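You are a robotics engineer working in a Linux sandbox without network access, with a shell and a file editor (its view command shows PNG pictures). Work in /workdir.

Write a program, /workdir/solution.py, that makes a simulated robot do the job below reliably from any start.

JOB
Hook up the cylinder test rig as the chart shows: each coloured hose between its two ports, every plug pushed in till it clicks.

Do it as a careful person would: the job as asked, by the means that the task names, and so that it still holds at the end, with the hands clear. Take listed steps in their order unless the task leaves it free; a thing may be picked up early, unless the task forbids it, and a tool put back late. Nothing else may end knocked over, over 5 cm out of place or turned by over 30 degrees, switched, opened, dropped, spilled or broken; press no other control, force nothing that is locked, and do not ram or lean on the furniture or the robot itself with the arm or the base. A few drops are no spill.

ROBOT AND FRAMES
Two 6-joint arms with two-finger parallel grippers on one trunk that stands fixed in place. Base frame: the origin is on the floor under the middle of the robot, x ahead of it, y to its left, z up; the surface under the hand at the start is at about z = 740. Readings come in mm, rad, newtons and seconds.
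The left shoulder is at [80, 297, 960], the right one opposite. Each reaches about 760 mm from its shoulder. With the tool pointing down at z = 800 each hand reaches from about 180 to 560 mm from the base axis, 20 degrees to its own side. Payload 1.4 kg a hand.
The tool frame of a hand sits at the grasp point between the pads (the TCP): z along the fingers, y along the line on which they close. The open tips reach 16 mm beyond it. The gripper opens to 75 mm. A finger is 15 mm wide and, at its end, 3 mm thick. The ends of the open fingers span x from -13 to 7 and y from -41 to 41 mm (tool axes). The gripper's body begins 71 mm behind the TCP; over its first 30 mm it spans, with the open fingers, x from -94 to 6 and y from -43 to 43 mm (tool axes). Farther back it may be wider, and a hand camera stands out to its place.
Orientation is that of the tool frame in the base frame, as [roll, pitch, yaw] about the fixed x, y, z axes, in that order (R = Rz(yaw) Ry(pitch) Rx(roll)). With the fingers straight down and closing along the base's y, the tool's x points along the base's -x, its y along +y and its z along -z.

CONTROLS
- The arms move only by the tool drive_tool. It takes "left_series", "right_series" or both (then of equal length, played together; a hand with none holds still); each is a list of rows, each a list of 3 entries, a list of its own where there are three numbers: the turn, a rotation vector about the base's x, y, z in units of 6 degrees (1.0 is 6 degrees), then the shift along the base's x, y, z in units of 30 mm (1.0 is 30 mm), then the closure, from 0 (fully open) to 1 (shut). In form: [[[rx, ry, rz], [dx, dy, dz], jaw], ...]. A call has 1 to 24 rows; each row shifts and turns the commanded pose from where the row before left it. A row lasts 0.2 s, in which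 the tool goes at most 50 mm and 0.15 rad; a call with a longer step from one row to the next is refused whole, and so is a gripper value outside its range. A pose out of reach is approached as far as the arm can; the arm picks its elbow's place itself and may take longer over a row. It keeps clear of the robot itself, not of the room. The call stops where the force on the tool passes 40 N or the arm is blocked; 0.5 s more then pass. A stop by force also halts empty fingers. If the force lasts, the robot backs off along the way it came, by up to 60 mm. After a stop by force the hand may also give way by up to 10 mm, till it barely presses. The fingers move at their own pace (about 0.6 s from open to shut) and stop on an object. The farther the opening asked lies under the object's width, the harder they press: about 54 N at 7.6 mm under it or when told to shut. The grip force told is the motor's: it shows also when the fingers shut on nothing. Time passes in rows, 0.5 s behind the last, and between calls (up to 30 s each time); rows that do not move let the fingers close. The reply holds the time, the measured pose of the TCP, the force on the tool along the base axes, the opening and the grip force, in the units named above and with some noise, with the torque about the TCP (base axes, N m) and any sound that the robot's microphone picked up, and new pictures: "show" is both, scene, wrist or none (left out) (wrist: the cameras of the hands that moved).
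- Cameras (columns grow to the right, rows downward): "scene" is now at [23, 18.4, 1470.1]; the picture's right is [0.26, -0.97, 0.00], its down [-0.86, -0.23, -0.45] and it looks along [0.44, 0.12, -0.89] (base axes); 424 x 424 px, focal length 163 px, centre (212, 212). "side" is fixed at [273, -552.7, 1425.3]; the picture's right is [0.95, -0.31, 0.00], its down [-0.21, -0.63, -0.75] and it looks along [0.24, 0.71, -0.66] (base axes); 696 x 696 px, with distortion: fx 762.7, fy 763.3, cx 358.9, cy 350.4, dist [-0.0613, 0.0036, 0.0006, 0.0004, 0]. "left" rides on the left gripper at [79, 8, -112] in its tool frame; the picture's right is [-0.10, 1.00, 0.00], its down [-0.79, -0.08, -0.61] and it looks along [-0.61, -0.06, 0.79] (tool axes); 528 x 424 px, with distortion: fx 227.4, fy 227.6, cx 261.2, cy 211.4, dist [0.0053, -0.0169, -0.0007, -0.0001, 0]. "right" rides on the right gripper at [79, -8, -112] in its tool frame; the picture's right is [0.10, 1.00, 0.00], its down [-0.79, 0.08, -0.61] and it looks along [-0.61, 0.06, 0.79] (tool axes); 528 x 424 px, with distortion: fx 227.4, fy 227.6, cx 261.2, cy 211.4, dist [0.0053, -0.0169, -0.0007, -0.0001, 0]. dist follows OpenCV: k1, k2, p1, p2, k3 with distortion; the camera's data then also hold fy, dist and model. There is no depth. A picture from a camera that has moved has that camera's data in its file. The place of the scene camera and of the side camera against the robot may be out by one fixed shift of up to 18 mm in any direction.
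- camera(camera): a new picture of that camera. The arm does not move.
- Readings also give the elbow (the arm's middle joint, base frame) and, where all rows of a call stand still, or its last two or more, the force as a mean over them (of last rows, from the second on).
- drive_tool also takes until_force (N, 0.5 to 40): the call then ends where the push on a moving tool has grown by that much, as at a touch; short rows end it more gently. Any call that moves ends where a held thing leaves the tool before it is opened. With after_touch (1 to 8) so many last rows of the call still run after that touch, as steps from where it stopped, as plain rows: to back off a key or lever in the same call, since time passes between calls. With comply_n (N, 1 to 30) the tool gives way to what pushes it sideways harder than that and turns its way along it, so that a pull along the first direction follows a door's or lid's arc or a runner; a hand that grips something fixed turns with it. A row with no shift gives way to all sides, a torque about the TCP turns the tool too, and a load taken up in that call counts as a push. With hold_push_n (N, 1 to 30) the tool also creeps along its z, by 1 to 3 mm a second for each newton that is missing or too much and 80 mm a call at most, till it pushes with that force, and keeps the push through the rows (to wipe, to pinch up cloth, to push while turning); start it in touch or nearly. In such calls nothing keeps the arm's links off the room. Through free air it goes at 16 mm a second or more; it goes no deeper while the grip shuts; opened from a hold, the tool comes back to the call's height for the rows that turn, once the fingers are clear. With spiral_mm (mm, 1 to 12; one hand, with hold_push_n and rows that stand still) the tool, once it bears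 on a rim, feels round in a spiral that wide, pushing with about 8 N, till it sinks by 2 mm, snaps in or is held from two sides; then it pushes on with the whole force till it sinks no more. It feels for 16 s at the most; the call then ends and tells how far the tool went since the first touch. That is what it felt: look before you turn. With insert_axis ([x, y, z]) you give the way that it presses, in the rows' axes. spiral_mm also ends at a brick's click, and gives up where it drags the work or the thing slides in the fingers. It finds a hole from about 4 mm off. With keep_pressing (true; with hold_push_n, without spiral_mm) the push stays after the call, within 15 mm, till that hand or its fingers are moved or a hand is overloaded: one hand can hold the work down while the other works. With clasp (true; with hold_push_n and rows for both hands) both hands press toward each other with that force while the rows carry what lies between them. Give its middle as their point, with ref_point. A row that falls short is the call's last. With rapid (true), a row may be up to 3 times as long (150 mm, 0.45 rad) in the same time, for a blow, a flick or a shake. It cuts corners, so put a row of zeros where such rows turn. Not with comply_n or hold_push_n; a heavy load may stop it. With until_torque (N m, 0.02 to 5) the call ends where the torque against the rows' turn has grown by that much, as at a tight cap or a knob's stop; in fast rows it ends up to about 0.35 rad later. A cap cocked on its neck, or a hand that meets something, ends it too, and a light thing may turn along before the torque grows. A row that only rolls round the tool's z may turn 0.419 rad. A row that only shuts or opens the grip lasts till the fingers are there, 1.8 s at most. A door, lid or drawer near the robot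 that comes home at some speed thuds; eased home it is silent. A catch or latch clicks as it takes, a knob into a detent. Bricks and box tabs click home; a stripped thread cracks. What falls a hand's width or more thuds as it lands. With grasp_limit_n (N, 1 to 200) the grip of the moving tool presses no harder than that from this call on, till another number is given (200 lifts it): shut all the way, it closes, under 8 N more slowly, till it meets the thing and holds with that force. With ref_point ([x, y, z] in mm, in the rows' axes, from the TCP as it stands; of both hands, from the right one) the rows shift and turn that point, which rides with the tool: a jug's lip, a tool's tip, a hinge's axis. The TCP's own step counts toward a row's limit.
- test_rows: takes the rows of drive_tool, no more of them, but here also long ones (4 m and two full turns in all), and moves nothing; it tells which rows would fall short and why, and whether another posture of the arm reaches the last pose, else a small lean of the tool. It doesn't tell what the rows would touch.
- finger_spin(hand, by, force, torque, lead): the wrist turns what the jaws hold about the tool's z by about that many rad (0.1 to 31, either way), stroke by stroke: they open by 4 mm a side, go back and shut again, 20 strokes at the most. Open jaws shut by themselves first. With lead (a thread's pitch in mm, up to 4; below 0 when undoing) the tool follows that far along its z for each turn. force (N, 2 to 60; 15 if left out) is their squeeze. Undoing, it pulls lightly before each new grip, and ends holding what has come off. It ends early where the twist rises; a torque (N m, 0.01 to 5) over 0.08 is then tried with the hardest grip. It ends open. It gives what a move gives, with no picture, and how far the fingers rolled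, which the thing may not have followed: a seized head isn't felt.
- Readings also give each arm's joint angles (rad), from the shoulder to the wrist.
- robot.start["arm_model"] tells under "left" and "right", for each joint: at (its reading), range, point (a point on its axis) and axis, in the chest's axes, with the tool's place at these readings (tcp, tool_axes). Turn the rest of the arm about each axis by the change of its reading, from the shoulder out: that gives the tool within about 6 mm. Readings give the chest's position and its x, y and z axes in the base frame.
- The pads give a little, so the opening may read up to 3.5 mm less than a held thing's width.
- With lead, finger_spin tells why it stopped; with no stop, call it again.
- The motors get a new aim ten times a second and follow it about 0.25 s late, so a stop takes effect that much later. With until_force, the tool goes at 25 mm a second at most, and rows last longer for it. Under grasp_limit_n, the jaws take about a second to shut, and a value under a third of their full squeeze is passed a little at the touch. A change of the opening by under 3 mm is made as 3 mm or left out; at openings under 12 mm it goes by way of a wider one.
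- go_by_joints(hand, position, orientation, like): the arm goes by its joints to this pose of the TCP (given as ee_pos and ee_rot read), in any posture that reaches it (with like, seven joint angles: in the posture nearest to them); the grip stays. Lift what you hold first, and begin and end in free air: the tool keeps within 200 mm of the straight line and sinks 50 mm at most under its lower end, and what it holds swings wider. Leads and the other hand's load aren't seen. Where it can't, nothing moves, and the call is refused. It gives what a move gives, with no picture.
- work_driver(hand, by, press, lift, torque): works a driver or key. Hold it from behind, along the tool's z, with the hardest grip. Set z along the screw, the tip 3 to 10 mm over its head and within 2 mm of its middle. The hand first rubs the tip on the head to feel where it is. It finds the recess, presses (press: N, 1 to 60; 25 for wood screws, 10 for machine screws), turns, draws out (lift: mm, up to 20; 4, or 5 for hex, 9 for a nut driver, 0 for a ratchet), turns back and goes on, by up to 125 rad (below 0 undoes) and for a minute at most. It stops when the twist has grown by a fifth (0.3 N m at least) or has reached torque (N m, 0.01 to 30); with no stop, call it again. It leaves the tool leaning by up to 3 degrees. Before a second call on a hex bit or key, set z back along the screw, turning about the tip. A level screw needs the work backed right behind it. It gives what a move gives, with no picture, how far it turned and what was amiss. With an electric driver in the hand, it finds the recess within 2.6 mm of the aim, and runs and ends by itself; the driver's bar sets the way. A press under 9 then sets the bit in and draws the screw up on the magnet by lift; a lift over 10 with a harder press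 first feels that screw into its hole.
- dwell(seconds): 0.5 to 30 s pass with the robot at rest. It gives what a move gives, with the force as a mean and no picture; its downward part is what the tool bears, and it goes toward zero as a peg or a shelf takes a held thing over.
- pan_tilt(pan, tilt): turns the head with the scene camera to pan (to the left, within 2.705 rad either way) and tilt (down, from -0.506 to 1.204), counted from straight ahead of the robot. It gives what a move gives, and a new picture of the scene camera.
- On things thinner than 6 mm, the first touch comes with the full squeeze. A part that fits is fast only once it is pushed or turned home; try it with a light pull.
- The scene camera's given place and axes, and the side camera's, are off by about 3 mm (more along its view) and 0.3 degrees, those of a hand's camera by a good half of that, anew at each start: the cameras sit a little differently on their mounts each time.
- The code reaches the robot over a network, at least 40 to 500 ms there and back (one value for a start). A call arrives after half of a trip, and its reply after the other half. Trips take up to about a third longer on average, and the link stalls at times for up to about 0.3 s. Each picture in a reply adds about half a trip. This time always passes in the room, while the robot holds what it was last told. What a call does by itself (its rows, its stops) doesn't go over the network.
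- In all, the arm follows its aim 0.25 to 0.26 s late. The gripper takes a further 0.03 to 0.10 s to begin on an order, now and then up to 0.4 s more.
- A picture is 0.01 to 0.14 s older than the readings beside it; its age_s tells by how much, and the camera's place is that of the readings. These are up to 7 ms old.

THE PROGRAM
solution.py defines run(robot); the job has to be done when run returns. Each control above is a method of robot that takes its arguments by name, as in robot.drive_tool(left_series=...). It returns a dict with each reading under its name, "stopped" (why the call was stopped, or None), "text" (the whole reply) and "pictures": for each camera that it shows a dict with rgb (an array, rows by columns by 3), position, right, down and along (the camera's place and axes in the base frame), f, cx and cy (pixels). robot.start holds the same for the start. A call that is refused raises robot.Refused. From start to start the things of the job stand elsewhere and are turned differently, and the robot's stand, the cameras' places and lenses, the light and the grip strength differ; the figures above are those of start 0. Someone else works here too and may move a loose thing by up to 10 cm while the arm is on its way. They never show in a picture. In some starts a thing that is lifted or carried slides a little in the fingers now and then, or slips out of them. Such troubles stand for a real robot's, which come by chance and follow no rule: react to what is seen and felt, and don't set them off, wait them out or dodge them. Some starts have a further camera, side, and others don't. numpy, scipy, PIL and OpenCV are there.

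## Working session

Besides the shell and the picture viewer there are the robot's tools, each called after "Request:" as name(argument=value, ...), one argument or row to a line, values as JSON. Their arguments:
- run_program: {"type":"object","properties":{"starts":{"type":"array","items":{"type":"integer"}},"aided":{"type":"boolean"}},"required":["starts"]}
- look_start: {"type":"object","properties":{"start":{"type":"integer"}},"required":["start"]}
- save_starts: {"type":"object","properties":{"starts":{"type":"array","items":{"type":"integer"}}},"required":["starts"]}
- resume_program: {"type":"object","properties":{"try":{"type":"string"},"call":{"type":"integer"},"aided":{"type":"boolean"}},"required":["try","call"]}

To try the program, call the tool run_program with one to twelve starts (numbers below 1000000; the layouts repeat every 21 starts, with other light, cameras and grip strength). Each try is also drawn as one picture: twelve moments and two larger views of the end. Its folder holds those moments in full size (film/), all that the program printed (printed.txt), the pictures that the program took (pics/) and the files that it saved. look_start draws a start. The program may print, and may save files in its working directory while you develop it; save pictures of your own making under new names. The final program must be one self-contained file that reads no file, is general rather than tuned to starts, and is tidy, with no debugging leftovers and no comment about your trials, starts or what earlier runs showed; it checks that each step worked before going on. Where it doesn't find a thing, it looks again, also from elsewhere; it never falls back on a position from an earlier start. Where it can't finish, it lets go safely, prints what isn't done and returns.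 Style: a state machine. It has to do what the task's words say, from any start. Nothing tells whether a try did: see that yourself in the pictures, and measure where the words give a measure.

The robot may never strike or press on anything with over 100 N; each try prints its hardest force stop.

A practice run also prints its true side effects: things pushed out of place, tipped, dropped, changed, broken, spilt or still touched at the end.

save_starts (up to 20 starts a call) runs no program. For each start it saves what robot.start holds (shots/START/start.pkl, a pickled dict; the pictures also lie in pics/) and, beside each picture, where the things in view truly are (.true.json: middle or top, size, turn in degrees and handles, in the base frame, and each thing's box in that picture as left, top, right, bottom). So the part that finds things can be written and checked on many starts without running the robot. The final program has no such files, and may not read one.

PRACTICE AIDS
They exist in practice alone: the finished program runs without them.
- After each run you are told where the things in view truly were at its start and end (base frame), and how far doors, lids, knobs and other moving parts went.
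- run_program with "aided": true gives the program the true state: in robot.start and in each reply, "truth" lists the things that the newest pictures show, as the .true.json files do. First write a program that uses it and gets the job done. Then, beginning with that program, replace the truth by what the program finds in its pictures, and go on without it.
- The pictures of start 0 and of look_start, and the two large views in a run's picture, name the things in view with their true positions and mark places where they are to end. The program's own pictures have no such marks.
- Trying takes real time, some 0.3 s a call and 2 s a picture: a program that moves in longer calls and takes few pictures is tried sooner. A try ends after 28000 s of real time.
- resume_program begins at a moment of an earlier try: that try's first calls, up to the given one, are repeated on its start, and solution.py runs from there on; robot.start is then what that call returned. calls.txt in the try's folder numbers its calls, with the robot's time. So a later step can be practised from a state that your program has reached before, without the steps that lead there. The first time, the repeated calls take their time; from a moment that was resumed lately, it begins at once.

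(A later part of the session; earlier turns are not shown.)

```bash
cd /workdir/src; wc -l *.py; cat p1_geometry.py p2_rig.py
```

```text
    11 build.py
     1 e1.py
    17 e2.py
  1551 lib.py
   214 p1_geometry.py
   222 p2_rig.py
   258 p3_hoses.py
   233 p4_arm.py
   232 p5_plan.py
   342 p6_job.py
    50 p7_dev.py
  3131 total
"""Hooks up the cylinder test rig: four hoses, eight plugs, each pushed in till it snaps.

All planning is done in the bench frame, in mm: X points into the rig from the faces of its
blocks, Y to the left from port A, Z up from the table. A hand's pose is (x, y, z, yaw, pitch,
roll): its heading, how far the fingers point ahead, and how far it leans to its right.
"""
import pickle  # dev
from contextlib import suppress
from dataclasses import dataclass
from itertools import combinations, product

import cv2
import numpy as np
from scipy.interpolate import CubicHermiteSpline
from scipy.sparse import coo_matrix
from scipy.sparse.csgraph import dijkstra
from scipy.spatial import cKDTree
from scipy.spatial.transform import Rotation

DEG = np.pi / 180
UP = np.array([0.0, 0.0, 1.0])
LOG = []  # dev


def say(*a):  # dev
    with open('out.txt', 'a') as f, np.printoptions(precision=1, suppress=True, linewidth=200):  # dev
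        print(*a, file=f)  # dev
def deg(p): return np.r_[p[:3], np.array(p[3:]) / DEG]  # dev


class Failed(Exception):
    """A step did not work out."""


# ---------------------------------------------------------------- geometry

def turn(vector):
    """The matrix of a rotation vector."""
    return Rotation.from_rotvec(vector).as_matrix()


def turn_of(matrix):
    """The rotation vector of a matrix."""
    return Rotation.from_matrix(matrix).as_rotvec()


def skew(v):
    return np.array([[0, -v[2], v[1]], [v[2], 0, -v[0]], [-v[1], v[0], 0]])


def norm(v):
    return np.linalg.norm(v, axis=-1)


def wrap(angle):
    return (angle + np.pi) % (2 * np.pi) - np.pi


def heading(yaw):
    return np.stack([np.cos(yaw), np.sin(yaw), 0 * yaw], -1)


def yaw_of(v):
    return np.arctan2(v[..., 1], v[..., 0])


def ramp(x, low, high):
    return np.clip((x - low) / (high - low), 0, 1)


def pose(x, y, z, yaw=0, pitch=30, roll=0):
    """A hand's pose from angles in degrees."""
    return np.array([x, y, z, yaw * DEG, pitch * DEG, roll * DEG])


def raised(hand_pose, by):
    """The pose moved up along the lean of the hand."""
    yaw, roll = hand_pose[3], hand_pose[5]
    return hand_pose + by * np.array([np.sin(roll) * np.sin(yaw), -np.sin(roll) * np.cos(yaw), np.cos(roll), 0, 0, 0])


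def tool_axes(poses):
    """The tool frames of hand poses."""
    angles = np.asarray(poses)[..., [3, 5, 4]] * [1, 1, -1]
    return Rotation.from_euler('ZXY', angles).as_matrix() * [-1, 1, -1]


def pose_of(position, axes):
    yaw, roll, dip = Rotation.from_matrix(axes * [-1, 1, -1]).as_euler('ZXY')
    return np.r_[position, yaw, -dip, roll]


def resample(line, step):
    """Points at equal distances along a polyline."""
    run = np.r_[0, np.cumsum(norm(np.diff(line, axis=0)))]
    at = np.linspace(0, run[-1], max(2, int(run[-1] / step) + 1))
    return np.stack([np.interp(at, run, column) for column in line.T], 1)


def curve(start, start_pace, end, end_pace):
    """Points 3 mm apart on a smooth curve between two places."""
    return resample(CubicHermiteSpline([0, 1], [start, end], [start_pace, end_pace])(np.linspace(0, 1, 80)), 3.0)


def gaps(points, others):
    """How far each point is from the nearest of the others, seen from above."""
    return cKDTree(others[:, :2]).query(points[..., :2])[0]


def flat(points):
    """Places on the table as complex numbers."""
    return points[..., 0] + 1j * points[..., 1]


def unit(way):
    return way / np.abs(way)


def apart(places, others):
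    """The least distance between two sets of places."""
    return np.abs(places[..., :, None] - others[..., None, :]).min((-1, -2))


def sample(image, pixels):
    """The image's values between its pixels."""
    listed = pixels.reshape(-1, 2).astype(np.float32)
    count = len(listed)
    listed = np.vstack([listed, np.zeros((512 - count % 512, 2), np.float32)]).reshape(-1, 512, 2)
    values = cv2.remap(image, listed[..., 0], listed[..., 1], cv2.INTER_LINEAR, borderMode=cv2.BORDER_REPLICATE)
    return values.reshape(-1, *image.shape[2:])[:count].reshape(pixels.shape[:-1] + image.shape[2:])


def peak_offset(values, index):
    """Where between its neighbours the peak of each row lies, in steps."""
    rows = np.arange(len(index))
    before, peak, after = (values[rows, index + k] for k in (-1, 0, 1))
    return np.clip(0.5 * (before - after) / np.minimum(before - 2 * peak + after, -1e-6), -1, 1)


class Lens:
    """A camera's projection with its distortion."""

    def __init__(self, picture):
        self.focal = np.array([picture['f'], picture.get('fy', picture['f'])], float)
        self.centre = np.array([picture['cx'], picture['cy']], float)
        self.dist = np.array(picture.get('dist', [0] * 5), float)

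    def _warp(self, x, y):
        k1, k2, p1, p2, k3 = self.dist
        r2 = np.minimum(x * x + y * y, 3.0)
        gain = 1 + r2 * (k1 + r2 * (k2 + r2 * k3))
        return np.stack([x * gain + 2 * p1 * x * y + p2 * (r2 + 2 * x * x),
                         y * gain + p1 * (r2 + 2 * y * y) + 2 * p2 * x * y], -1)

    def pixels(self, points):
        depth = np.maximum(points[..., 2], 1e-3)
        return self._warp(points[..., 0] / depth, points[..., 1] / depth) * self.focal + self.centre

    def rays(self, pixels):
        warped = (np.asarray(pixels, float) - self.centre) / self.focal
        plain = warped.copy()
        for _ in range(12):
            plain = plain + warped - self._warp(plain[..., 0], plain[..., 1])
        return np.concatenate([plain, np.ones_like(plain[..., :1])], -1)


class Chain:
    """The kinematics of one arm in the base frame, for one posture or many at once."""
    JOINTS = [0, 1, 3, 4, 5, 6]

    def __init__(self, model, chest):
        self.home = np.array(model['at'])[self.JOINTS]
        self.limits = np.array(model['range'])[self.JOINTS]
        self.points = np.array(model['point'])[self.JOINTS] + chest
        self.axes = np.array(model['axis'])[self.JOINTS]
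        self.axes /= norm(self.axes)[:, None]
        self.tcp = np.array(model['tcp']) + chest
        self.tool = Rotation.from_matrix(np.array(model['tool_axes']).T).as_matrix()
        self.length = norm(np.diff(self.points[1:4], axis=0)).sum()

    def forward(self, q):
        """The TCP, the tool's axes, the Jacobian and the points of the joints."""
        frame, shift = np.eye(3), np.zeros(q.shape[:-1] + (3,))
        points, axes = [], []
        for i, (point, axis) in enumerate(zip(self.points, self.axes)):
            points.append(frame @ point + shift)
            axes.append(frame @ axis + 0 * shift)
            angle, k = (q[..., i] - self.home[i])[..., None, None], skew(axis)
            frame = frame @ (np.eye(3) + np.sin(angle) * k + (1 - np.cos(angle)) * (k @ k))
            shift = points[-1] - frame @ point
        tcp, points, axes = frame @ self.tcp + shift, np.stack(points, -2), np.stack(axes, -2)
        jacobian = np.concatenate([np.cross(axes, tcp[..., None, :] - points), axes], -1).swapaxes(-1, -2)
        return tcp, frame @ self.tool, jacobian, points

    def inverse(self, tcp, tool):
        """The posture with the elbow up for these tool poses, and by how much it misses them."""
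        swing = yaw_of(tcp - 150 * tool[..., 2] - 44 * tool[..., 0] - self.points[0])
        yaw = yaw_of(np.cross(tool[..., 1], UP))
        swing_home, yaw_home = yaw_of(self.points[3] - self.points[0]), yaw_of(np.cross(self.tool[:, 1], UP))
        q = np.zeros(tcp.shape[:-1] + (6,)) + [0, 0.7, 1.6, 0.6, 1.57, 0]
        q[..., 0] = self.home[0] + (swing - swing_home) * np.sign(self.axes[0, 2])
        q[..., 5] = self.home[5] + (wrap(yaw - swing) - yaw_home + swing_home) * np.sign(self.axes[5, 2])
        scale = np.array([1, 1, 1, 200, 200, 200])
        for _ in range(20):
            at, axes, jacobian, _ = self.forward(q)
            miss = np.concatenate([tcp - at, turn_of(tool @ axes.swapaxes(-1, -2))], -1) * scale
            if np.abs(miss).max() < 0.02:
                break
            jacobian = jacobian * scale[:, None]
            across = jacobian.swapaxes(-1, -2)
            step = np.linalg.solve(across @ jacobian + 25 * np.eye(6), across @ miss[..., None])[..., 0]
            q = q + step / np.maximum(1, 2 * np.abs(step).max(-1, keepdims=True))
        return q, norm(miss)


# ---------------------------------------------------------------- the rig, and a camera's place before it

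PORT_Y = {'AIR': 263.0, 'IN': 183.0, 'OUT': 128.0, 'P': 48.0, 'A': 0.0, 'B': -48.0, '1': -128.0, '2': -228.0}
PORT_X, PORT_Z = -11.2, 40.0
PORTS = {name: np.array([PORT_X, y, PORT_Z]) for name, y in PORT_Y.items()}
PORT_ROW = np.array(list(PORTS.values()))
BLOCKS = np.array([[[-6.5, -282, 0], [83, 299.5, 6]],       # plate
                   [[0, 244, 6], [44, 282.5, 72]],          # supply
                   [[0, 108.5, 6], [50, 202.5, 72]],        # regulator
                   [[0, -69.5, 6], [40.5, 69.5, 72]],       # valve
                   [[0, -142, 6], [56, -114, 72]],          # the cylinder's two ends
                   [[0, -242, 6], [56, -214, 72]]])
ROUND_PARTS = np.array([[[4, -215, 12], [52, -141, 68]],    # barrel
                        [[5, 112, 73], [45, 195, 120]],     # gauge and knob
                        [[3, 12, 73], [38, 66, 96]]])       # solenoid


class View:
    """A hand camera's picture, with the camera's place and axes in the bench frame."""

    def __init__(self, rgb, lens, place, axes, free):
        self.rgb, self.lens, self.place, self.axes = rgb.astype(np.float32), lens, place, axes
        self.soft = cv2.GaussianBlur(np.sqrt(self.rgb + 4) / 4, (0, 0), 0.6)
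        self.free = free    # 1 where the hand itself hides nothing
        self.colours = colour_maps(self.rgb)

    def pixels(self, points):
        return self.lens.pixels((points - self.place) @ self.axes)

    def rays(self, pixels):
        return self.lens.rays(pixels) @ self.axes.T

    def shows(self, points):
        """1 for points that are in the picture and not behind the hand."""
        local = (points - self.place) @ self.axes
        ahead = (local[..., 2] > 30) & (np.abs(local[..., :2]).max(-1) < 1.35 * local[..., 2])
        return ahead * sample(self.free, self.lens.pixels(local))


def rig_edges(eye):
    """Points on the edges of the rig's blocks that are seen from this place, and their directions."""
    points, directions = [], []
    for box in BLOCKS:
        for a in range(3):
            i, j = (a + 1) % 3, (a + 2) % 3
            for end_i, end_j in ((0, 0), (0, 1), (1, 0), (1, 1)):
                low, high = sorted([(eye[i] - box[end_i, i]) * (2 * end_i - 1),
                                    (eye[j] - box[end_j, j]) * (2 * end_j - 1)])
                if high < 8 or -4 < low < 25:
                    continue
                along = np.arange(box[0, a] + 3, box[1, a] - 2.9, 10 if box[1, a] - box[0, a] > 300 else 5)
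                edge = np.zeros((len(along), 3))
                edge[:, a], edge[:, i], edge[:, j] = along, box[end_i, i], box[end_j, j]
                points.append(edge)
                directions.append(np.tile(np.eye(3)[a], (len(along), 1)))
    points, directions = np.vstack(points), np.vstack(directions)
    sight = np.where(np.abs(eye - points) < 1e-6, 1e-6, eye - points)
    seen = np.ones(len(points), bool)
    for box in np.vstack([BLOCKS, ROUND_PARTS]):
        t0, t1 = (box[0] + 0.5 - points) / sight, (box[1] - 0.5 - points) / sight
        seen &= np.maximum(np.minimum(t0, t1).max(1), 0) >= np.maximum(t0, t1).min(1)
    return points[seen], directions[seen]


def edge_normals(view, points, directions):
    pixels = view.pixels(points)
    along = view.pixels(points + directions) - pixels
    return pixels, along[:, ::-1] * [1, -1] / (norm(along)[:, None] + 1e-9), norm(along)


def find_rig_edges(view, reach):
    """Edge points of the rig, the pixels at which they are found, and the edges' normals there."""
    points, directions = rig_edges(view.place)
    pixels, normals, lengths = edge_normals(view, points, directions)
    steps = np.arange(-reach - 1, reach + 1.01, 0.5)
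    across = pixels[:, None] + steps[:, None] * normals[:, None]
    profile = sum(sample(view.soft, across + k * normals[:, None, ::-1] * [1, -1]) for k in (-1.5, 0, 1.5)) / 3
    contrast, steps = norm(profile[:, 4:] - profile[:, :-4]), steps[2:-2]
    best = (contrast * np.exp(-0.5 * (steps / reach) ** 2)).argmax(1)
    inner = np.clip(best, 1, len(steps) - 2)
    found = pixels + (steps[inner] + 0.5 * peak_offset(contrast, inner))[:, None] * normals
    good = ((best == inner) & (contrast[np.arange(len(best)), inner] > 0.12) & (lengths > 0.15)
            & (view.shows(points) > 0.99) & (sample(view.free, found) > 0.99))
    return points[good], found[good], normals[good]


def circle(count):
    angles = np.arange(count) * 2 * np.pi / count
    return np.c_[np.cos(angles), np.sin(angles)]


def find_port(view, port, reach):
    """The pixel of the middle of a port's hole, if it shows within reach (mm) of where it is expected."""
    if not view.shows(port):
        return None
    cell, rim = 0.5, 16
    grid = np.arange(-int(reach / cell) - rim, int(reach / cell) + rim + 1) * cell
    pixels = view.pixels(port + np.stack(np.broadcast_arrays(0, grid[None, :], grid[:, None]), -1))
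    patch = sample(view.rgb, pixels) + 12
    brass = cv2.GaussianBlur(2 * np.log(patch[..., 0]) - np.log(patch[..., 2]), (0, 0), 1.0)
    ring = [np.roll(brass, shift, (0, 1)) for shift in np.round(circle(12) * 5.3 / cell).astype(int)]
    score = (np.sort(ring, 0)[:4].mean(0) - cv2.GaussianBlur(brass, (0, 0), 2.0))[rim:-rim, rim:-rim]
    if score.max() < 0.3:
        return None
    middle = np.array(np.unravel_index(score.argmax(), score.shape))[::-1] + float(rim)
    spokes, radii = circle(24), np.arange(1.5, 5.6, 0.25) / cell
    shine, model = 1.5 * patch[..., 0] - 0.5 * patch[..., 2], np.c_[spokes, np.ones(24)]
    for _ in range(3):
        profile, dark = sample(shine, middle + radii[:, None] * spokes[:, None]), sample(shine, middle + 1.5 * spokes).mean()
        rise = profile[:, -5:].max(1) - dark
        edge = radii[-1] - np.clip((profile - dark) / np.maximum(rise, 1)[:, None], 0, 1).sum(1) * (radii[1] - radii[0])
        weights = (rise > 10) * 1.0
        for _ in range(3):
            fit = np.linalg.lstsq(model * weights[:, None], edge * weights, rcond=None)[0]
            weights = (rise > 10) / (1 + ((model @ fit - edge) * cell / 0.3) ** 2)
        middle += np.clip(fit[:2], -3, 3)
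    hidden = sample(sample(view.free, pixels), middle + spokes * 3.5 / cell).min() < 0.5
    if hidden or not 2.4 < fit[2] * cell < 4.4 or weights.sum() < 14:
        return None
    return sample(pixels.astype(np.float32), middle).astype(float)


def track_rig(view, certainty, stages):
    """Moves the view's camera till the rig's edges and ports fit the picture.

    certainty is the inverse covariance of where the camera is thought to be; each stage tells how far to
    search for edges (pixels) and ports (mm). Gives what the picture alone tells of the camera's pose, the
    number of edge points that fit, and the number of ports that do.
    """
    place, axes = view.place, view.axes
    for edge_reach, port_reach in stages:
        points, pixels, normals = find_rig_edges(view, edge_reach)
        edges = len(points)
        for port in PORT_ROW:
            hole = find_port(view, port, port_reach)
            if hole is not None:
                points, pixels = np.vstack([points, port, port]), np.vstack([pixels, hole, hole])
                normals = np.vstack([normals, np.eye(2)])
        is_edge = np.arange(len(points)) < edges
        noise, outlier = np.where(is_edge, 1.0, 0.15), np.where(is_edge, 0.6 * edge_reach, 2.5 * port_reach)
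        for _ in range(6):
            at = view.pixels(points)
            miss = ((at - pixels) * normals).sum(1) / noise
            slope = np.stack([((view.pixels(points + 0.1 * e) - at) * normals).sum(1) / 0.1 for e in np.eye(3)], 1)
            slope = np.c_[-slope, np.cross(slope, points - view.place)] / noise[:, None]
            weights = 1 / (1 + (miss / outlier) ** 2) ** 2
            told = slope.T @ (slope * weights[:, None])
            moved = np.r_[view.place - place, turn_of(view.axes @ axes.T)]
            step = -np.linalg.solve(told + certainty, slope.T @ (weights * miss) + certainty @ moved)
            view.place, view.axes = view.place + step[:3], turn(step[3:]) @ view.axes
    return told, weights[:edges].sum(), int((weights[edges:].reshape(-1, 2).min(1) > 0.3).sum())


def port_spots(rgb):
    """The pixels that look most like dark holes in brass rings."""
    warmth = np.log((rgb[..., 0] + 12) / (rgb[..., 2] + 12))
    brass = np.log(rgb[..., 0] + 12) + warmth
    score = np.zeros(brass.shape, np.float32)
    for radius in (1.6, 2.1, 2.8, 3.6, 4.6, 6.0):
        bright, warm = (cv2.GaussianBlur(m, (0, 0), 0.3 * radius) for m in (brass, warmth))
        around = []
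        for dx, dy in circle(8) * [1.5 * radius, 1.35 * radius]:
            shift = np.float32([[1, 0, dx], [0, 1, dy]])
            around.append(np.minimum(
                cv2.warpAffine(bright, shift, brass.shape[::-1], borderMode=cv2.BORDER_REPLICATE) - bright,
                2 * cv2.warpAffine(warm, shift, brass.shape[::-1]) - 0.4))
        score = np.maximum(score, np.min(around, 0))
    rows, columns = np.nonzero((score > 0.22) & (score == cv2.dilate(score, np.ones((7, 7)))))
    return np.c_[columns, rows][np.argsort(-score[rows, columns])[:16]]


def rig_guesses(view):
    """Places and axes of the camera at which the port-like spots of its picture would be the rig's ports."""
    height, axes = view.place[2], view.axes
    spots = port_spots(view.rgb)
    rays = view.rays(spots)
    paint = cv2.blur(view.rgb, (3, 3)) + 10
    valve = np.array([[0, y, z] for y in (-60, -24, 24, 60) for z in (20, 45, 62)])
    supply = np.array([[0, y, z] for y in (249, 277) for z in (18, 66)])
    guesses = []
    for pair, askew in product(combinations(rays[rays[:, 2] < -0.05], 2), np.array([-5, 0, 5]) * DEG):
        across = np.cross(*pair) / norm(np.cross(*pair))
        if abs(across[1]) > 0.2:
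            continue
        swing = turn(np.cross([0, across[1], 0], across)) @ turn(askew * across)
        left, right = sorted((swing @ ray / norm((swing @ ray)[::2]) for ray in pair), key=lambda ray: -ray[1])
        for first, second in combinations(PORT_ROW, 2):
            view.place, view.axes = first - left * (first - second)[1] / (left - right)[1], swing @ axes
            if abs(view.place[2] - height) < 50:
                matches = np.exp(-(norm(view.pixels(PORT_ROW)[:, None] - spots).min(1) / 4) ** 2).sum()
                blue, red = sample(paint, view.pixels(valve)), sample(paint, view.pixels(supply))
                looks = 3 * (blue[:, 2] > 1.4 * blue[:, 0]).mean() + 1.5 * (red[:, 0] > 1.8 * red[:, 1]).mean()
                guesses.append((matches + looks, view.place, view.axes))
    return [guess[1:] for guess in sorted(guesses, key=lambda guess: -guess[0])]


def locate_rig(view):
    """Places a view of which only the height and the tilt are roughly known; tells whether the rig was found."""
    height, loose = view.place[2], np.diag([30.0 ** -2] * 3 + [0.1 ** -2] * 3)
    fits = [(0, view.place, view.axes)]
    for view.place, view.axes in rig_guesses(view)[:4]:
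        track_rig(view, loose, ((12, 12), (8, 8), (5, 4)))

        # The ports lie in one line, so the tilt about that line has to come from the blocks' edges.
        arm, axes, edges, tilts = view.place - PORTS['A'], view.axes, rig_edges(view.place), []
        if len(edges[0]) == 0:
            continue
        for tilt in np.arange(-14, 14.1, 0.4) * DEG:
            view.place, view.axes = PORTS['A'] + turn([0, tilt, 0]) @ arm, turn([0, tilt, 0]) @ axes
            pixels, normals, _ = edge_normals(view, *edges)
            contrast = norm(sample(view.soft, pixels + 1.2 * normals) - sample(view.soft, pixels - 1.2 * normals))
            shown = view.shows(edges[0]) > 0.99
            likely = np.exp(-0.5 * ((view.place[2] - height) / 35) ** 2)
            tilts.append((likely * np.minimum(contrast, 0.7)[shown].sum() / (shown.sum() + 20), view.place, view.axes))
        _, view.place, view.axes = max(tilts, key=lambda tilt: tilt[0])
        _, edges, ports = track_rig(view, loose, ((3, 3), (2, 2)))
        if ports >= 4 and abs(view.place[2] - height) < 30:
            fits.append((edges + 25 * ports, view.place, view.axes))
    score, view.place, view.axes = max(fits, key=lambda fit: fit[0])
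    say('   rig', [int(fit[0]) for fit in fits])  # dev
    return score > 380
```

```bash
cd /workdir/src; cat p3_hoses.py
```

```text
# ---------------------------------------------------------------- hoses and plugs in the pictures

HOSE_RADIUS, SLEEVE_RADIUS, SLEEVE_HALF, TIP = 3.0, 7.5, 11.0, 25.0    # TIP: from the middle of the sleeve
SEATED_X = PORT_X - SLEEVE_HALF
TAPE_Y = (320.0, -308.0)    # the yellow lines that bound the work place
CELL = 2.0
TABLE = np.stack(np.meshgrid(np.arange(-370, 5, CELL), np.arange(-430, 430, CELL), [3.5], indexing='ij'), -1)[:, :, 0]


def colour_maps(rgb):
    """For each hose colour, how much each pixel looks like it; the wood of the table sets the white balance."""
    level = np.log(cv2.GaussianBlur(rgb, (0, 0), 0.6) + 4)
    rg, gb = level[..., 0] - level[..., 1], level[..., 1] - level[..., 2]
    wood = (rg > 0.03) & (rg < 0.4) & (gb > 0.2) & (gb < 0.6) & (rgb[..., 0] > 80)
    if wood.sum() > 5000:
        rg = rg + np.float32(np.clip(0.23 - np.median(rg[wood]), -0.1, 0.2))
        gb = gb + np.float32(np.clip(0.40 - np.median(gb[wood]), -0.15, 0.15))
    lit = ramp(rgb.max(2), 12, 24)
    return {'red': lit * ramp(rg, 0.5, 0.8) * ramp(gb, 0.9, 0.7),
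            'yellow': lit * ramp(rg, -0.1, 0.0) * ramp(gb, 0.58, 0.85) * ramp(rg - 0.12 * gb, 0.27, 0.19),
            'green': lit * ramp(rg, 0.05, -0.3) * ramp(gb, 0.22, 0.35),
            'blue': lit * ramp(gb, 0.1, -0.2) * ramp(gb - 0.7 * rg, -0.07, -0.15)}


def top_view(views):
    """The colour maps of the table as from above, each place taken mostly from the view that shows it best."""
    maps, total = dict.fromkeys(views[0].colours, 0), 1e-9
    for view in views:
        weight, pixels = view.shows(TABLE) * (300 / norm(TABLE - view.place)) ** 12, view.pixels(TABLE)
        maps = {colour: maps[colour] + weight * sample(view.colours[colour], pixels) for colour in maps}
        total = total + weight
    maps = {colour: np.float32(maps[colour] / total) for colour in maps}
    maps['yellow'] *= np.abs(TABLE[..., 1:2] - TAPE_Y).min(-1) > 13
    return maps


def trace(colour_map):
    """The longest line of colour in a top view, bridging short gaps, or None."""
    colour = cv2.GaussianBlur(colour_map, (0, 0), 1.0)
    cost = (1 + 0.3 * ramp(colour, 1.0, 0.4) + 6 * ramp(colour, 0.3, 0.1)).ravel()
    cells, places = np.arange(colour.size).reshape(colour.shape), TABLE.reshape(-1, 3)
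    inner = cells[2:-2, 2:-2].ravel()
    steps = [a * cells.shape[1] + b for a, b in ((0, 1), (1, 0), (1, 1), (1, -1), (1, 2), (2, 1), (1, -2), (2, -1))]
    starts, ends = np.tile(inner, len(steps)), np.concatenate([inner + step for step in steps])
    graph = coo_matrix((norm(places[starts] - places[ends]) * (cost[starts] + cost[ends]) / 2, (starts, ends)),
                       (colour.size, colour.size)).tocsr()
    end = ((colour > 0.3) * cv2.GaussianBlur(np.minimum(colour, 0.5), (0, 0), 20)).argmax()
    for _ in range(2):
        way, previous = dijkstra(graph, directed=False, indices=end, return_predecessors=True)
        end = (5 * norm(places - places[end]) - way).argmax()
    path = [end]
    while previous[path[-1]] >= 0:
        path.append(previous[path[-1]])
    return resample(places[path], 3.0) if len(path) > 15 else None


def spot_on(line, index, reach=4):
    """The point of a line with its direction there: x, y, z, yaw, tilt."""
    near = line[max(index - reach, 0):index + reach + 1]
    return np.r_[near.mean(0), yaw_of(near[-1] - near[0]), 0]


def plug_at_end(line):
    """The middle of the sleeve at the last end of a line, and the way its plug points."""
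    yaw = yaw_of(line[-11:].mean(0) - line[-20:-12].mean(0))
    return np.r_[line[-11:].mean(0)[:2] - 2 * heading(yaw)[:2], SLEEVE_RADIUS, yaw, 0]


def find_hose(view, colour, spot):
    """The place of the hose beside this spot, or None."""
    shifts, turns = (a.ravel() for a in np.meshgrid(np.arange(-20, 20.1, 0.5), np.arange(-32, 33, 4) * DEG))
    middles, yaws = spot[:3] + shifts[:, None] * heading(spot[3] + np.pi / 2), spot[3] + turns
    points = (middles[:, None, None] + np.arange(-15, 16, 3)[:, None, None] * heading(yaws)[:, None, None]
              + np.arange(-4, 4.1)[:, None] * heading(yaws + np.pi / 2)[:, None, None])
    scores = sample(view.colours[colour], view.pixels(points)).mean(1) @ [0.4, 0.7, 0.9, 1, 1, 1, 0.9, 0.7, 0.4] / 7
    best = (scores - (shifts / 60) ** 2).argmax()
    return np.r_[middles[best], yaws[best], 0] if scores[best] > 0.35 else None


def plug_axes(plug):
    return Rotation.from_euler('ZY', [plug[3], -plug[4]]).as_matrix()


def plug_scores(view, colour, middles, yaws):
    """How well level plugs at these places, pointing these ways, explain the picture."""
    ahead, sight = heading(yaws), middles - view.place
    aside, facing = np.cross(ahead, sight), np.abs((ahead * sight).sum(1))
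    cap, aside = SLEEVE_RADIUS * facing / norm(aside), aside / norm(aside)[:, None]

    def share(along, across, past_cap, prior=0.0):
        along = np.array(along) + past_cap * np.sign(along) * cap[:, None]
        pixels = view.pixels(middles[:, None] + along[..., None] * ahead[:, None]
                             + np.array(across)[:, None] * aside[:, None])
        free = sample(view.free, pixels)
        return ((sample(view.colours[colour], pixels) * free).sum(1) + prior) / (free.sum(1) + 0.5 + prior)

    return (0.8 * share([-8, -8, -8, 0, 0, 0, 8, 8, 8], [-5, 0, 5] * 3, 0) + 0.2 * share([-8, 8], [0, 0], 0.7)
            - 0.7 * share([-9, 0, 9] * 2, [-10.5] * 3 + [10.5] * 3, 0)
            - 0.5 * share([15, 15, 15, 21, 27], [-5, 0, 5, 0, 0], 1, 0.3)
            - 0.5 * share([-15, -15, -22, -22], [-7, 7, -7.5, 7.5], 0.7)
            + 0.4 * share([-26, -31, -36, -42], [0] * 4, 0, 0.3))


def find_plug(view, colour, plug, within):
    """The plug that lies on the table near this one, or None."""
    for reach, swing, count in ((within, 40 * DEG, int(within / 1.5) + 1), (3, 10 * DEG, 5)):
        shifts = np.linspace(-reach, reach, count)
        tried = plug[:4] + np.stack(np.meshgrid(shifts, shifts, 0, np.linspace(-swing, swing, 9)), -1).reshape(-1, 4)
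        scores = plug_scores(view, colour, tried[:, :3], tried[:, 3])
        plug = np.r_[tried[scores.argmax()], 0]
    plug, quality = fit_plug(view, colour, plug, np.diag(np.array([8, 8, 1.0, 0.2, 0.03]) ** -2))
    say('   plug', colour, deg(plug), 'score %.2f quality %.2f' % (scores.max(), quality))  # dev
    return plug if scores.max() > 0.6 and quality > 0.3 else None


def sleeve_outline(view, plug, count=64):
    """Points on the outline of a sleeve in the plug's own frame, their pixels and the outward normals there."""
    rims = np.vstack([np.c_[np.full(36, end), SLEEVE_RADIUS * circle(36)] for end in (-SLEEVE_HALF, SLEEVE_HALF)])
    pixels = view.pixels(plug[:3] + rims @ plug_axes(plug).T)
    hull = cv2.convexHull(pixels.astype(np.float32), returnPoints=False).ravel()
    ring = np.c_[rims, pixels][np.r_[hull, hull[0]]]
    run = np.r_[0, np.cumsum(norm(np.diff(ring[:, 3:], axis=0)))]
    before, at, after = (np.stack([np.interp(((np.arange(count) + 0.5) * run[-1] / count + shift) % run[-1], run, column)
                                   for column in ring.T], 1) for shift in (-0.5, 0, 0.5))
    normals = (after - before)[:, [4, 3]] * [1, -1]
    normals *= np.sign(((at[:, 3:] - at[:, 3:].mean(0)) * normals).sum()) / norm(normals)[:, None]
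    return at[:, :3], at[:, 3:], normals


def find_sleeve_edges(view, colour, plug, reach):
    """Outline points of a sleeve, the pixels at which its colour ends, and the normals there."""
    points, pixels, normals = sleeve_outline(view, plug)
    steps = np.arange(-reach - 2, reach + 2.01, 0.5)
    across = pixels[:, None] + steps[:, None] * normals[:, None]
    profile, coloured = sample(view.soft, across), sample(view.colours[colour], across)
    contrast, fall, steps = norm(profile[:, 6:-2] - profile[:, 2:-6]), coloured[:, :-8] - coloured[:, 8:], steps[4:-4]
    best, rows = (contrast * np.clip(fall, 0, 0.6) * np.exp(-0.5 * (steps / reach) ** 2)).argmax(1), np.arange(len(points))
    for _ in range(2):
        best = np.clip(best, 1, len(steps) - 2)
        best = best + np.argmax([contrast[rows, best + k] for k in (-1, 0, 1)], 0) - 1
    best = np.clip(best, 1, len(steps) - 2)
    found = pixels + (steps[best] + 0.5 * peak_offset(contrast, best))[:, None] * normals
    good = (fall[rows, best] > 0.35) & (contrast[rows, best] > 0.1)
    return points[good], found[good], normals[good]


def fit_plug(view, colour, guess, certainty, reaches=(4, 3, 2, 2)):
    """Moves a plug till its sleeve fits the picture; also gives the share of its outline that does."""
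    plug = guess.copy()
    for reach in reaches:
        points, pixels, normals = find_sleeve_edges(view, colour, plug, reach)

        def misses(tried):
            return ((view.pixels(tried[:3] + points @ plug_axes(tried).T) - pixels) * normals).sum(1)

        for _ in range(3):
            miss = misses(plug)
            slope = np.stack([(misses(plug + step) - miss) / 0.01 for step in 0.01 * np.eye(5)], 1)
            weights = 1 / (1 + (miss / (0.4 * reach)) ** 2) ** 2
            plug = plug - np.linalg.solve(slope.T @ (slope * weights[:, None]) + certainty,
                                          slope.T @ (weights * miss) + certainty @ (plug - guess))
    return plug, weights.sum() / 64


@dataclass(eq=False)
class Hose:
    """One hose of the chart, and what is known of it."""
    colour: str
    ports: tuple                # in the order in which they are plugged
    side: int                   # of the arm that plugs it: 1 left, -1 right
    length: float               # between the middles of its sleeves
    slant: float                # from straight out of its first port: friction still holds its free end there
    sliding_slant: float        # the same while that end slides, as it does when the first plug is put in
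    line: np.ndarray = None     # from its first plug to its second
    hidden: np.ndarray = None   # the points of its line on which something lies
    plugs: list = None
    seated: int = 0
    failures: int = 0

    def seat(self, which=0):
        """The middle of the sleeve of a plug that is home."""
        return np.array([SEATED_X, PORT_Y[self.ports[which]], PORT_Z])

    def locate(self, colour_map, views):
        """Finds the hose and its plugs in a top view and the pictures that it was made from."""
        self.line = trace(colour_map)
        if self.line is None:
            return
        ends = self.line[[0, -1]]
        if np.diff(norm(ends - self.seat()) if self.seated else -self.side * ends[:, 1]) < 0:
            self.line = self.line[::-1]
        self.hidden = self.line[sample(colour_map, (self.line - TABLE[0, 0])[:, [1, 0]] / CELL) < 0.3]
        self.plugs = [np.r_[self.seat(), 0, 0]] * self.seated
        for line in (self.line[::-1], self.line)[self.seated:]:
            rough = plug_at_end(line)
            view = max(views, key=lambda v: v.shows(rough[:3]) / norm(rough[:3] - v.place))
            fitted = find_plug(view, self.colour, rough, 12)
            self.plugs.append(rough if fitted is None else fitted)
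        if self.seated:
            expected = self.free_plug(self.slant_of(flat(self.plugs[1][:3] - self.seat())))
            if norm(expected[:3] - self.plugs[1][:3]) > 17:    # the robot's platform hides that end
                self.plugs[1] = expected
            self.line = self.arch(self.plugs[1])

    def found(self):
        """Whether it was seen from end to end."""
        return self.line is not None and self.length - 10 < 3.0 * len(self.line) + 35 * self.seated < self.length + 90

    def covers(self, other):
        return other is not self and len(other.hidden) > 0 and gaps(other.hidden, self.line).min() < 4

    def track(self):
        """Its places on the table: the first plug's tip and sleeve, the hose, the second plug's sleeve and tip."""
        first, second = (flat(plug) + np.exp(1j * plug[3]) * np.array([TIP, 0]) for plug in self.plugs)
        return np.r_[first, flat(self.line[np.linspace(12, len(self.line) - 13, 26).astype(int)]), second[::-1]]

    def slant_of(self, way):
        return np.angle(-way) * self.side

    def landing(self, slant):
        """Where its second plug lies, and the way it points, when the first is home and it is bent to this slant."""
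        way = -np.exp(1j * self.side * slant)
        return flat(self.seat()) + (self.length * (1 - slant ** 2 / 10) - 5) * way, -np.exp(1.55j * self.side * slant)

    def free_plug(self, slant):
        place, way = self.landing(slant)
        return np.array([place.real, place.imag, SLEEVE_RADIUS, np.angle(way), 0])

    def arch(self, plug):
        """Its line through the air from its first port to the second plug on the table."""
        return curve(self.seat(), [-1.1 * self.length, 0, -20], plug[:3], 0.9 * self.length * heading(plug[3]) - 20 * UP)

    def loop(self):
        """Its line when both plugs are home."""
        pace = 2 * np.sqrt(self.length ** 2 - 1.5 * norm(self.seat(0) - self.seat(1)) ** 2) - 50
        return curve(self.seat(0), [-pace, 0, -40], self.seat(1), [pace, 0, 40])

    def balls(self):
        """Points along the hose with its radius there, which is more where it is not known well."""
        if self.seated == 2:
            return np.c_[self.line, 8 + 12 * ramp(self.line[:, 0], -50, -140)]
        inner = self.line[9 * (1 - self.seated):-9]
        balls = [np.c_[inner, np.full(len(inner), HOSE_RADIUS + 7 * self.seated)]]
        for plug in self.plugs:
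            along = np.arange(-18, 23, 2.5)
            radii = np.where(np.abs(along) < 7, SLEEVE_RADIUS, np.where(np.abs(along) < 10, 6, HOSE_RADIUS))
            balls.append(np.c_[plug[:3] + along[:, None] * heading(plug[3]), radii])
        return np.vstack(balls)


def chart():
    """The hoses as the chart shows them, in the order in which they are plugged."""
    return [Hose('green', ('1', 'B'), -1, 308, 47 * DEG, 34 * DEG),
            Hose('yellow', ('OUT', 'P'), 1, 308, 47 * DEG, 34 * DEG),
            Hose('blue', ('2', 'A'), -1, 438, 70 * DEG, 66 * DEG),
            Hose('red', ('AIR', 'IN'), 1, 308, 47 * DEG, 34 * DEG)]
```

```bash
cd /workdir/src; cat p4_arm.py
```

```text
# ---------------------------------------------------------------- the arms

# Outlines in the tool frame: one finger (y counted outward from its pad) and the gripper's body.
FINGER = np.array([(7, 0, 13), (7, 3, 13), (-5, 0, 16), (-5, 3, 16), (-15, 0, 9), (-28, 0, -14), (-50, 0, -45),
                   (6, 0, -66), (6, 24.5, -62), (6, 23, -51), (6, 15, -36), (6, 23, -71), (6, 5, -86)], float)
BODY = np.array([(6, side * y, z) for side in (-1, 1)
                 for y, z in ((43, -63), (43, -80), (37, -92), (20, -103), (20, -112))], float)
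FULL_OPENING, NARROW = 75.0, 24.0
TABLE_Z = 740.0
PLATFORM = np.array([[-400, -600, 785], [175, 600, 862]])    # the robot's own, with the room that it keeps
TRAVEL_Z = 165.0


def hand_points(opening):
    """Points all over the fingers, the gripper's body and the camera, in the tool frame."""
    z = np.array([13, 10, 7, 3, -2, -8, -15, -23, -32, -42, -52, -62])
    front = np.interp(-z, [-16, -9, 14, 45, 62], [-5, -15, -30, -55, -90])
    outside = opening / 2 + np.interp(-z, [-13, 36, 62], [3, 15.5, 24.5])
    fingers = [np.c_[7 + (front - 7) * share, side * outside, z] for side in (-1, 1) for share in (0, 0.33, 0.66, 1)]
    tips = [(x, side * (opening / 2 + y), depth) for side in (-1, 1) for y in (0, 3) for x, depth in ((-5, 16), (6, 13))]
    body = [(x, y, z) for x in (-72, -46, -20, 6) for y in (-36, 0, 36) for z in (-70, -86)]
    camera = [(79 + x, y, -112 + z) for x in (-12, 12) for y in (-20, 20) for z in (-12, 12)]
    return np.vstack(fingers + [tips, body, camera])


class Arm:
    """One arm, moved in the bench frame.

    Its readings are off by some degrees, so every picture that shows the rig also refines a calibration:
    six joint offsets, the rig's place and yaw in the base frame, and the camera's shift and turn on the hand.
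    """
    SPREAD = np.r_[np.array([0.5, 0.8, 0.8, 3, 3, 4]) * DEG, 200, 200, 1, 3 * DEG, 2.5, 2, 2.5, [0.15 * DEG] * 3]
    SCATTER = np.diag(np.r_[[0.8] * 3, [0.2 * DEG] * 3] ** 2)
    STIFFNESS = np.array([280, 420, 420, 18, 14, 14]) * 1000.0    # of the joints, N mm per rad

    def __init__(self, robot, name):
        self.robot, self.name, self.side = robot, name, 1 if name == 'left' else -1
        self.chain = Chain(robot.start['arm_model'][name], np.array(robot.start['chest position']))
        self.forget()
        self.read(robot.start)
        self.start_over()
        self.opening = NARROW
        picture = robot.start['pictures'][name]
        camera = Rotation.from_matrix(np.array([picture[k] for k in ('right', 'down', 'along')]).T).as_matrix()
        _, tcp, tool = self.reading
        self.lens, self.mount_axes = Lens(picture), tool.T @ camera
        self.mount = tool.T @ (np.array(picture['position']) - tcp)

    # -- where the hand is

    def forget(self):
        self.guess = np.r_[np.zeros(6), 490, 0, TABLE_Z, np.zeros(7)]
        self.fit, self.covariance, self.sightings = self.guess.copy(), np.diag(self.SPREAD ** 2), []

    def read(self, reply):
        name = self.name
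        self.reading = (np.array(reply[name + '_joint angles'])[Chain.JOINTS], np.array(reply[name + '_ee_pos']),
                        Rotation.from_euler('xyz', reply[name + '_ee_rot']).as_matrix())
        self.force = np.array(reply.get(name + '_mean force', reply[name + '_wrist_force']))
        self.width, self.reply = reply[name + '_width'], reply

    def start_over(self):
        """Takes the measured pose as the commanded one, as the robot does after a stop."""
        self.aim, self.goal = self.chain.inverse(*self.reading[1:])[0], self.pose()

    def tool(self, reading=None):
        """The TCP, the tool's axes and the Jacobian in the bench frame."""
        q, read_tcp, read_axes = reading or self.reading
        plain_tcp, plain_axes, _, _ = self.chain.forward(q)
        tcp, axes, jacobian, _ = self.chain.forward(q + self.fit[:6])
        back = turn(-self.fit[9] * UP)
        return (back @ (read_tcp + tcp - plain_tcp - self.fit[6:9]), back @ axes @ plain_axes.T @ read_axes,
                np.vstack([back @ jacobian[:3], back @ jacobian[3:]]))

    def pose(self):
        return pose_of(*self.tool()[:2])

    def camera(self, reading=None):
        """The camera's place and axes in the bench frame, and how they change with the calibration."""
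        tcp, axes, jacobian = self.tool(reading)
        lever = axes @ (self.mount + self.fit[10:13])
        slope = np.zeros((6, 16))
        slope[:3, :6], slope[3:, :6] = jacobian[:3] - skew(lever) @ jacobian[3:], jacobian[3:]
        slope[:3, 6:9], slope[:3, 9], slope[5, 9] = -turn(-self.fit[9] * UP), np.cross(tcp + lever, UP), -1
        slope[:3, 10:13] = slope[3:, 13:16] = axes
        return tcp + lever, axes @ turn(self.fit[13:16]) @ self.mount_axes, slope

    def calibrate(self):
        for _ in range(3):
            normal = np.diag(self.SPREAD ** -2)
            pull = normal @ (self.fit - self.guess)
            for reading, seen_place, seen_axes, weight in self.sightings:
                place, axes, slope = self.camera(reading)
                miss = np.r_[place - seen_place, turn_of(axes @ seen_axes.T)]
                if len(self.sightings) > 3:
                    weight = weight / (1 + miss @ weight @ miss / 25)
                normal, pull = normal + slope.T @ weight @ slope, pull + slope.T @ weight @ miss
            self.covariance = np.linalg.inv(normal)
            self.fit = self.fit - self.covariance @ pull

    def free_of_hand(self, shape):
        hidden = np.zeros(shape, np.uint8)
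        finger = FINGER + [0, self.width / 2, 0]
        for part in (BODY, finger, finger * [1, -1, 1]):
            pixels = self.lens.pixels((part - self.mount - self.fit[10:13]) @ self.mount_axes)
            cv2.fillConvexPoly(hidden, cv2.convexHull(np.round(pixels).astype(np.int32)), 1)
        hidden = cv2.dilate(hidden, np.ones((7, 7), np.uint8))
        hidden[:2] = hidden[-2:] = hidden[:, :2] = hidden[:, -2:] = 1
        return (1 - hidden).astype(np.float32)

    def look(self):
        """Takes a picture and, where it shows the rig, corrects the camera's place by it."""
        self.send(self.rest(2), show='wrist')
        rgb = self.reply['pictures'][self.name]['rgb']
        self.reply['shot'] = 1  # dev
        place, axes, slope = self.camera()
        view = View(rgb, self.lens, place, axes, self.free_of_hand(rgb.shape[:2]))
        if not self.sightings and not locate_rig(view):
            raise Failed('the rig is not in sight')
        certainty = np.linalg.inv(slope @ self.covariance @ slope.T + 4 * self.SCATTER)
        stages = ((5, 8), (3, 4), (2, 2), (2, 2)) if self.sightings else ((2, 2),)
        told, view.edges, view.ports = track_rig(view, certainty, stages)
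        say('  view #%d' % sum('view' in r for r in LOG), self.name, 'ports', view.ports, 'edges %d' % view.edges, 'innov', view.place - place, turn_of(view.axes @ axes.T) / DEG)  # dev
        if view.ports >= 2 or view.edges > 60:
            weight = np.linalg.inv(np.linalg.inv(told / 4 + 1e-6 * np.eye(6)) + self.SCATTER)
            self.sightings.append((self.reading, view.place, view.axes, weight))
            self.calibrate()
        else:
            view.place, view.axes = place, axes
        view.tool = view.axes @ self.mount_axes.T @ turn(-self.fit[13:16])
        view.tcp = view.place - view.tool @ (self.mount + self.fit[10:13])
        view.drift = view.tcp - self.tool()[0]
        self.reply['view'] = dict(h=self.name, place=view.place, axes=view.axes, tcp=view.tcp, tool=view.tool, fit=self.fit.copy(), told=told, ports=view.ports, edges=view.edges)  # dev
        return view

    # -- moving

    def joints(self, poses):
        """The joint readings at which the hand is at these poses, and by how much it would miss them."""
        swing = turn(self.fit[9] * UP)
        q, miss = self.chain.inverse(poses[..., :3] @ swing.T + self.fit[6:9], swing @ tool_axes(poses))
        return q - self.fit[:6], miss

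    def reaches(self, poses, opening=NARROW, spare=4):
        """Whether the hand can take these poses without meeting a joint's end or the robot's platform."""
        q, miss = self.joints(poses)
        tcp, axes, _, points = self.chain.forward(q)
        hand = tcp[..., None, :] + hand_points(opening) @ axes.swapaxes(-1, -2)
        return ((miss < 1) & ((q > self.chain.limits[:, 0] + 0.05) & (q < self.chain.limits[:, 1] - 0.05)).all(-1)
                & (norm(points[..., 3, :] - points[..., 1, :]) < 0.985 * self.chain.length)
                & ~((hand > PLATFORM[0]) & (hand < PLATFORM[1] + spare)).all(-1).any(-1))

    def rest(self, count):
        return [[[0, 0, 0], [0, 0, 0], 1 - self.opening / FULL_OPENING]] * count

    def rows(self, postures):
        """Rows that lead the command through these postures."""
        postures, rows = np.vstack([self.aim, postures]), []
        tcps, axes = self.chain.forward(postures)[:2]
        for shift, swing in zip(np.diff(tcps, axis=0), turn_of(axes[1:] @ axes[:-1].swapaxes(1, 2))):
            count = int(max(norm(shift) / 49, norm(swing) / 0.147)) + 1
            rows += [[list(swing / count / (6 * DEG)), list(shift / count / 30), 1 - self.opening / FULL_OPENING]] * count
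        self.aim = postures[-1]
        return rows

    def send(self, rows, show='none'):
        for first in range(0, len(rows), 24):
            self.read(self.robot.drive_tool(**{self.name + '_series': rows[first:first + 24]}, show=show))
            LOG.append(self.reply); self.reply['cmd'] = (self.name, self.aim)  # dev
            if self.reply['stopped'] or 'out of reach' in self.reply['text']:
                say('  SHORT', self.reply['stopped'], [l for l in self.reply['text'].split('\n') if 'reach' in l])  # dev
                self.start_over()
                raise Failed(f'the {self.name} arm was held up')

    def move(self, *poses, step=35):
        """Moves in straight lines through the poses, by at most step mm in a row."""
        path = []
        for target in poses:
            change = target - self.goal
            count = int(max(norm(change[:3]) / step, norm(change[3:]) * 300 / step)) + 1
            path += [self.goal + change * (k + 1) / count for k in range(count)]
            self.goal = np.array(target)
        self.send(self.rows(self.joints(np.array(path))[0]) + self.rest(1))
        say(self.name, 'move', deg(self.goal), 'err', deg(self.pose() - self.goal), 'F', self.force, 'w', self.width)  # dev

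    def steer(self, target, point=(0, 0, 0)):
        """Trims a point of the tool onto a place by the three big joints alone, since those of the wrist stick."""
        tcp, axes, jacobian = self.tool()
        aim, lever = self.aim, axes @ point
        step = np.linalg.solve((jacobian[:3] - skew(lever) @ jacobian[3:])[:, :3], target - tcp - lever)
        self.send(self.rows(aim + np.r_[step, 0, 0, 0]) + self.rest(1))
        self.aim = aim
        say('   steer', self.tool()[0] + self.tool()[1] @ point - target, 'was', tcp + lever - target, 'F', self.force)  # dev

    def settle(self, within):
        if norm(self.pose()[:3] - self.goal[:3]) > within:
            self.steer(self.goal[:3])

    def overhead(self, hand_pose):
        """Poses that lead from this one up to where the hand may travel freely."""
        clear = raised(hand_pose, np.clip(110 - hand_pose[2], 0, 60))
        top = np.r_[min(clear[0], -100), clear[1], max(clear[2], TRAVEL_Z), clear[3], np.clip(clear[4], 0.45, 0.55), 0]
        return [clear, top] if hand_pose[2] < TRAVEL_Z - 8 else []

    def travel(self, target):
        """Goes to a pose over the tops of all things."""
        self.start_over()
        self.move(*self.overhead(self.goal), *self.overhead(target)[::-1], target, step=45)

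    def park(self):
        """Takes the hand out of the other one's way."""
        parked = pose(300 - self.fit[6], 520 * self.side - self.fit[7], 200, 10 * self.side, 25)
        if norm(self.goal[:3] - parked[:3]) > 40:
            self.travel(parked)

    def set_opening(self, opening):
        self.opening = opening
        self.send(self.rest(3))

    def press(self, hand_pose, point, force, rows=2):
        """Holds a pose while the hand presses with this force at a point; the soft joints are led by their give."""
        tcp, _, jacobian = self.tool()
        give = jacobian.T @ np.r_[force, np.cross(point - tcp, force)] / self.STIFFNESS
        self.goal = hand_pose
        self.send(self.rows(np.linspace(self.aim, self.joints(hand_pose)[0] + give, rows + 1)[1:]) + self.rest(2))

    def touch_table(self, unloaded, firmness):
        """Goes down in small steps till the table pushes back."""
        for _ in range(11):
            if self.force[2] - unloaded > firmness:
                return
            self.move(raised(self.goal, -1.6))
```

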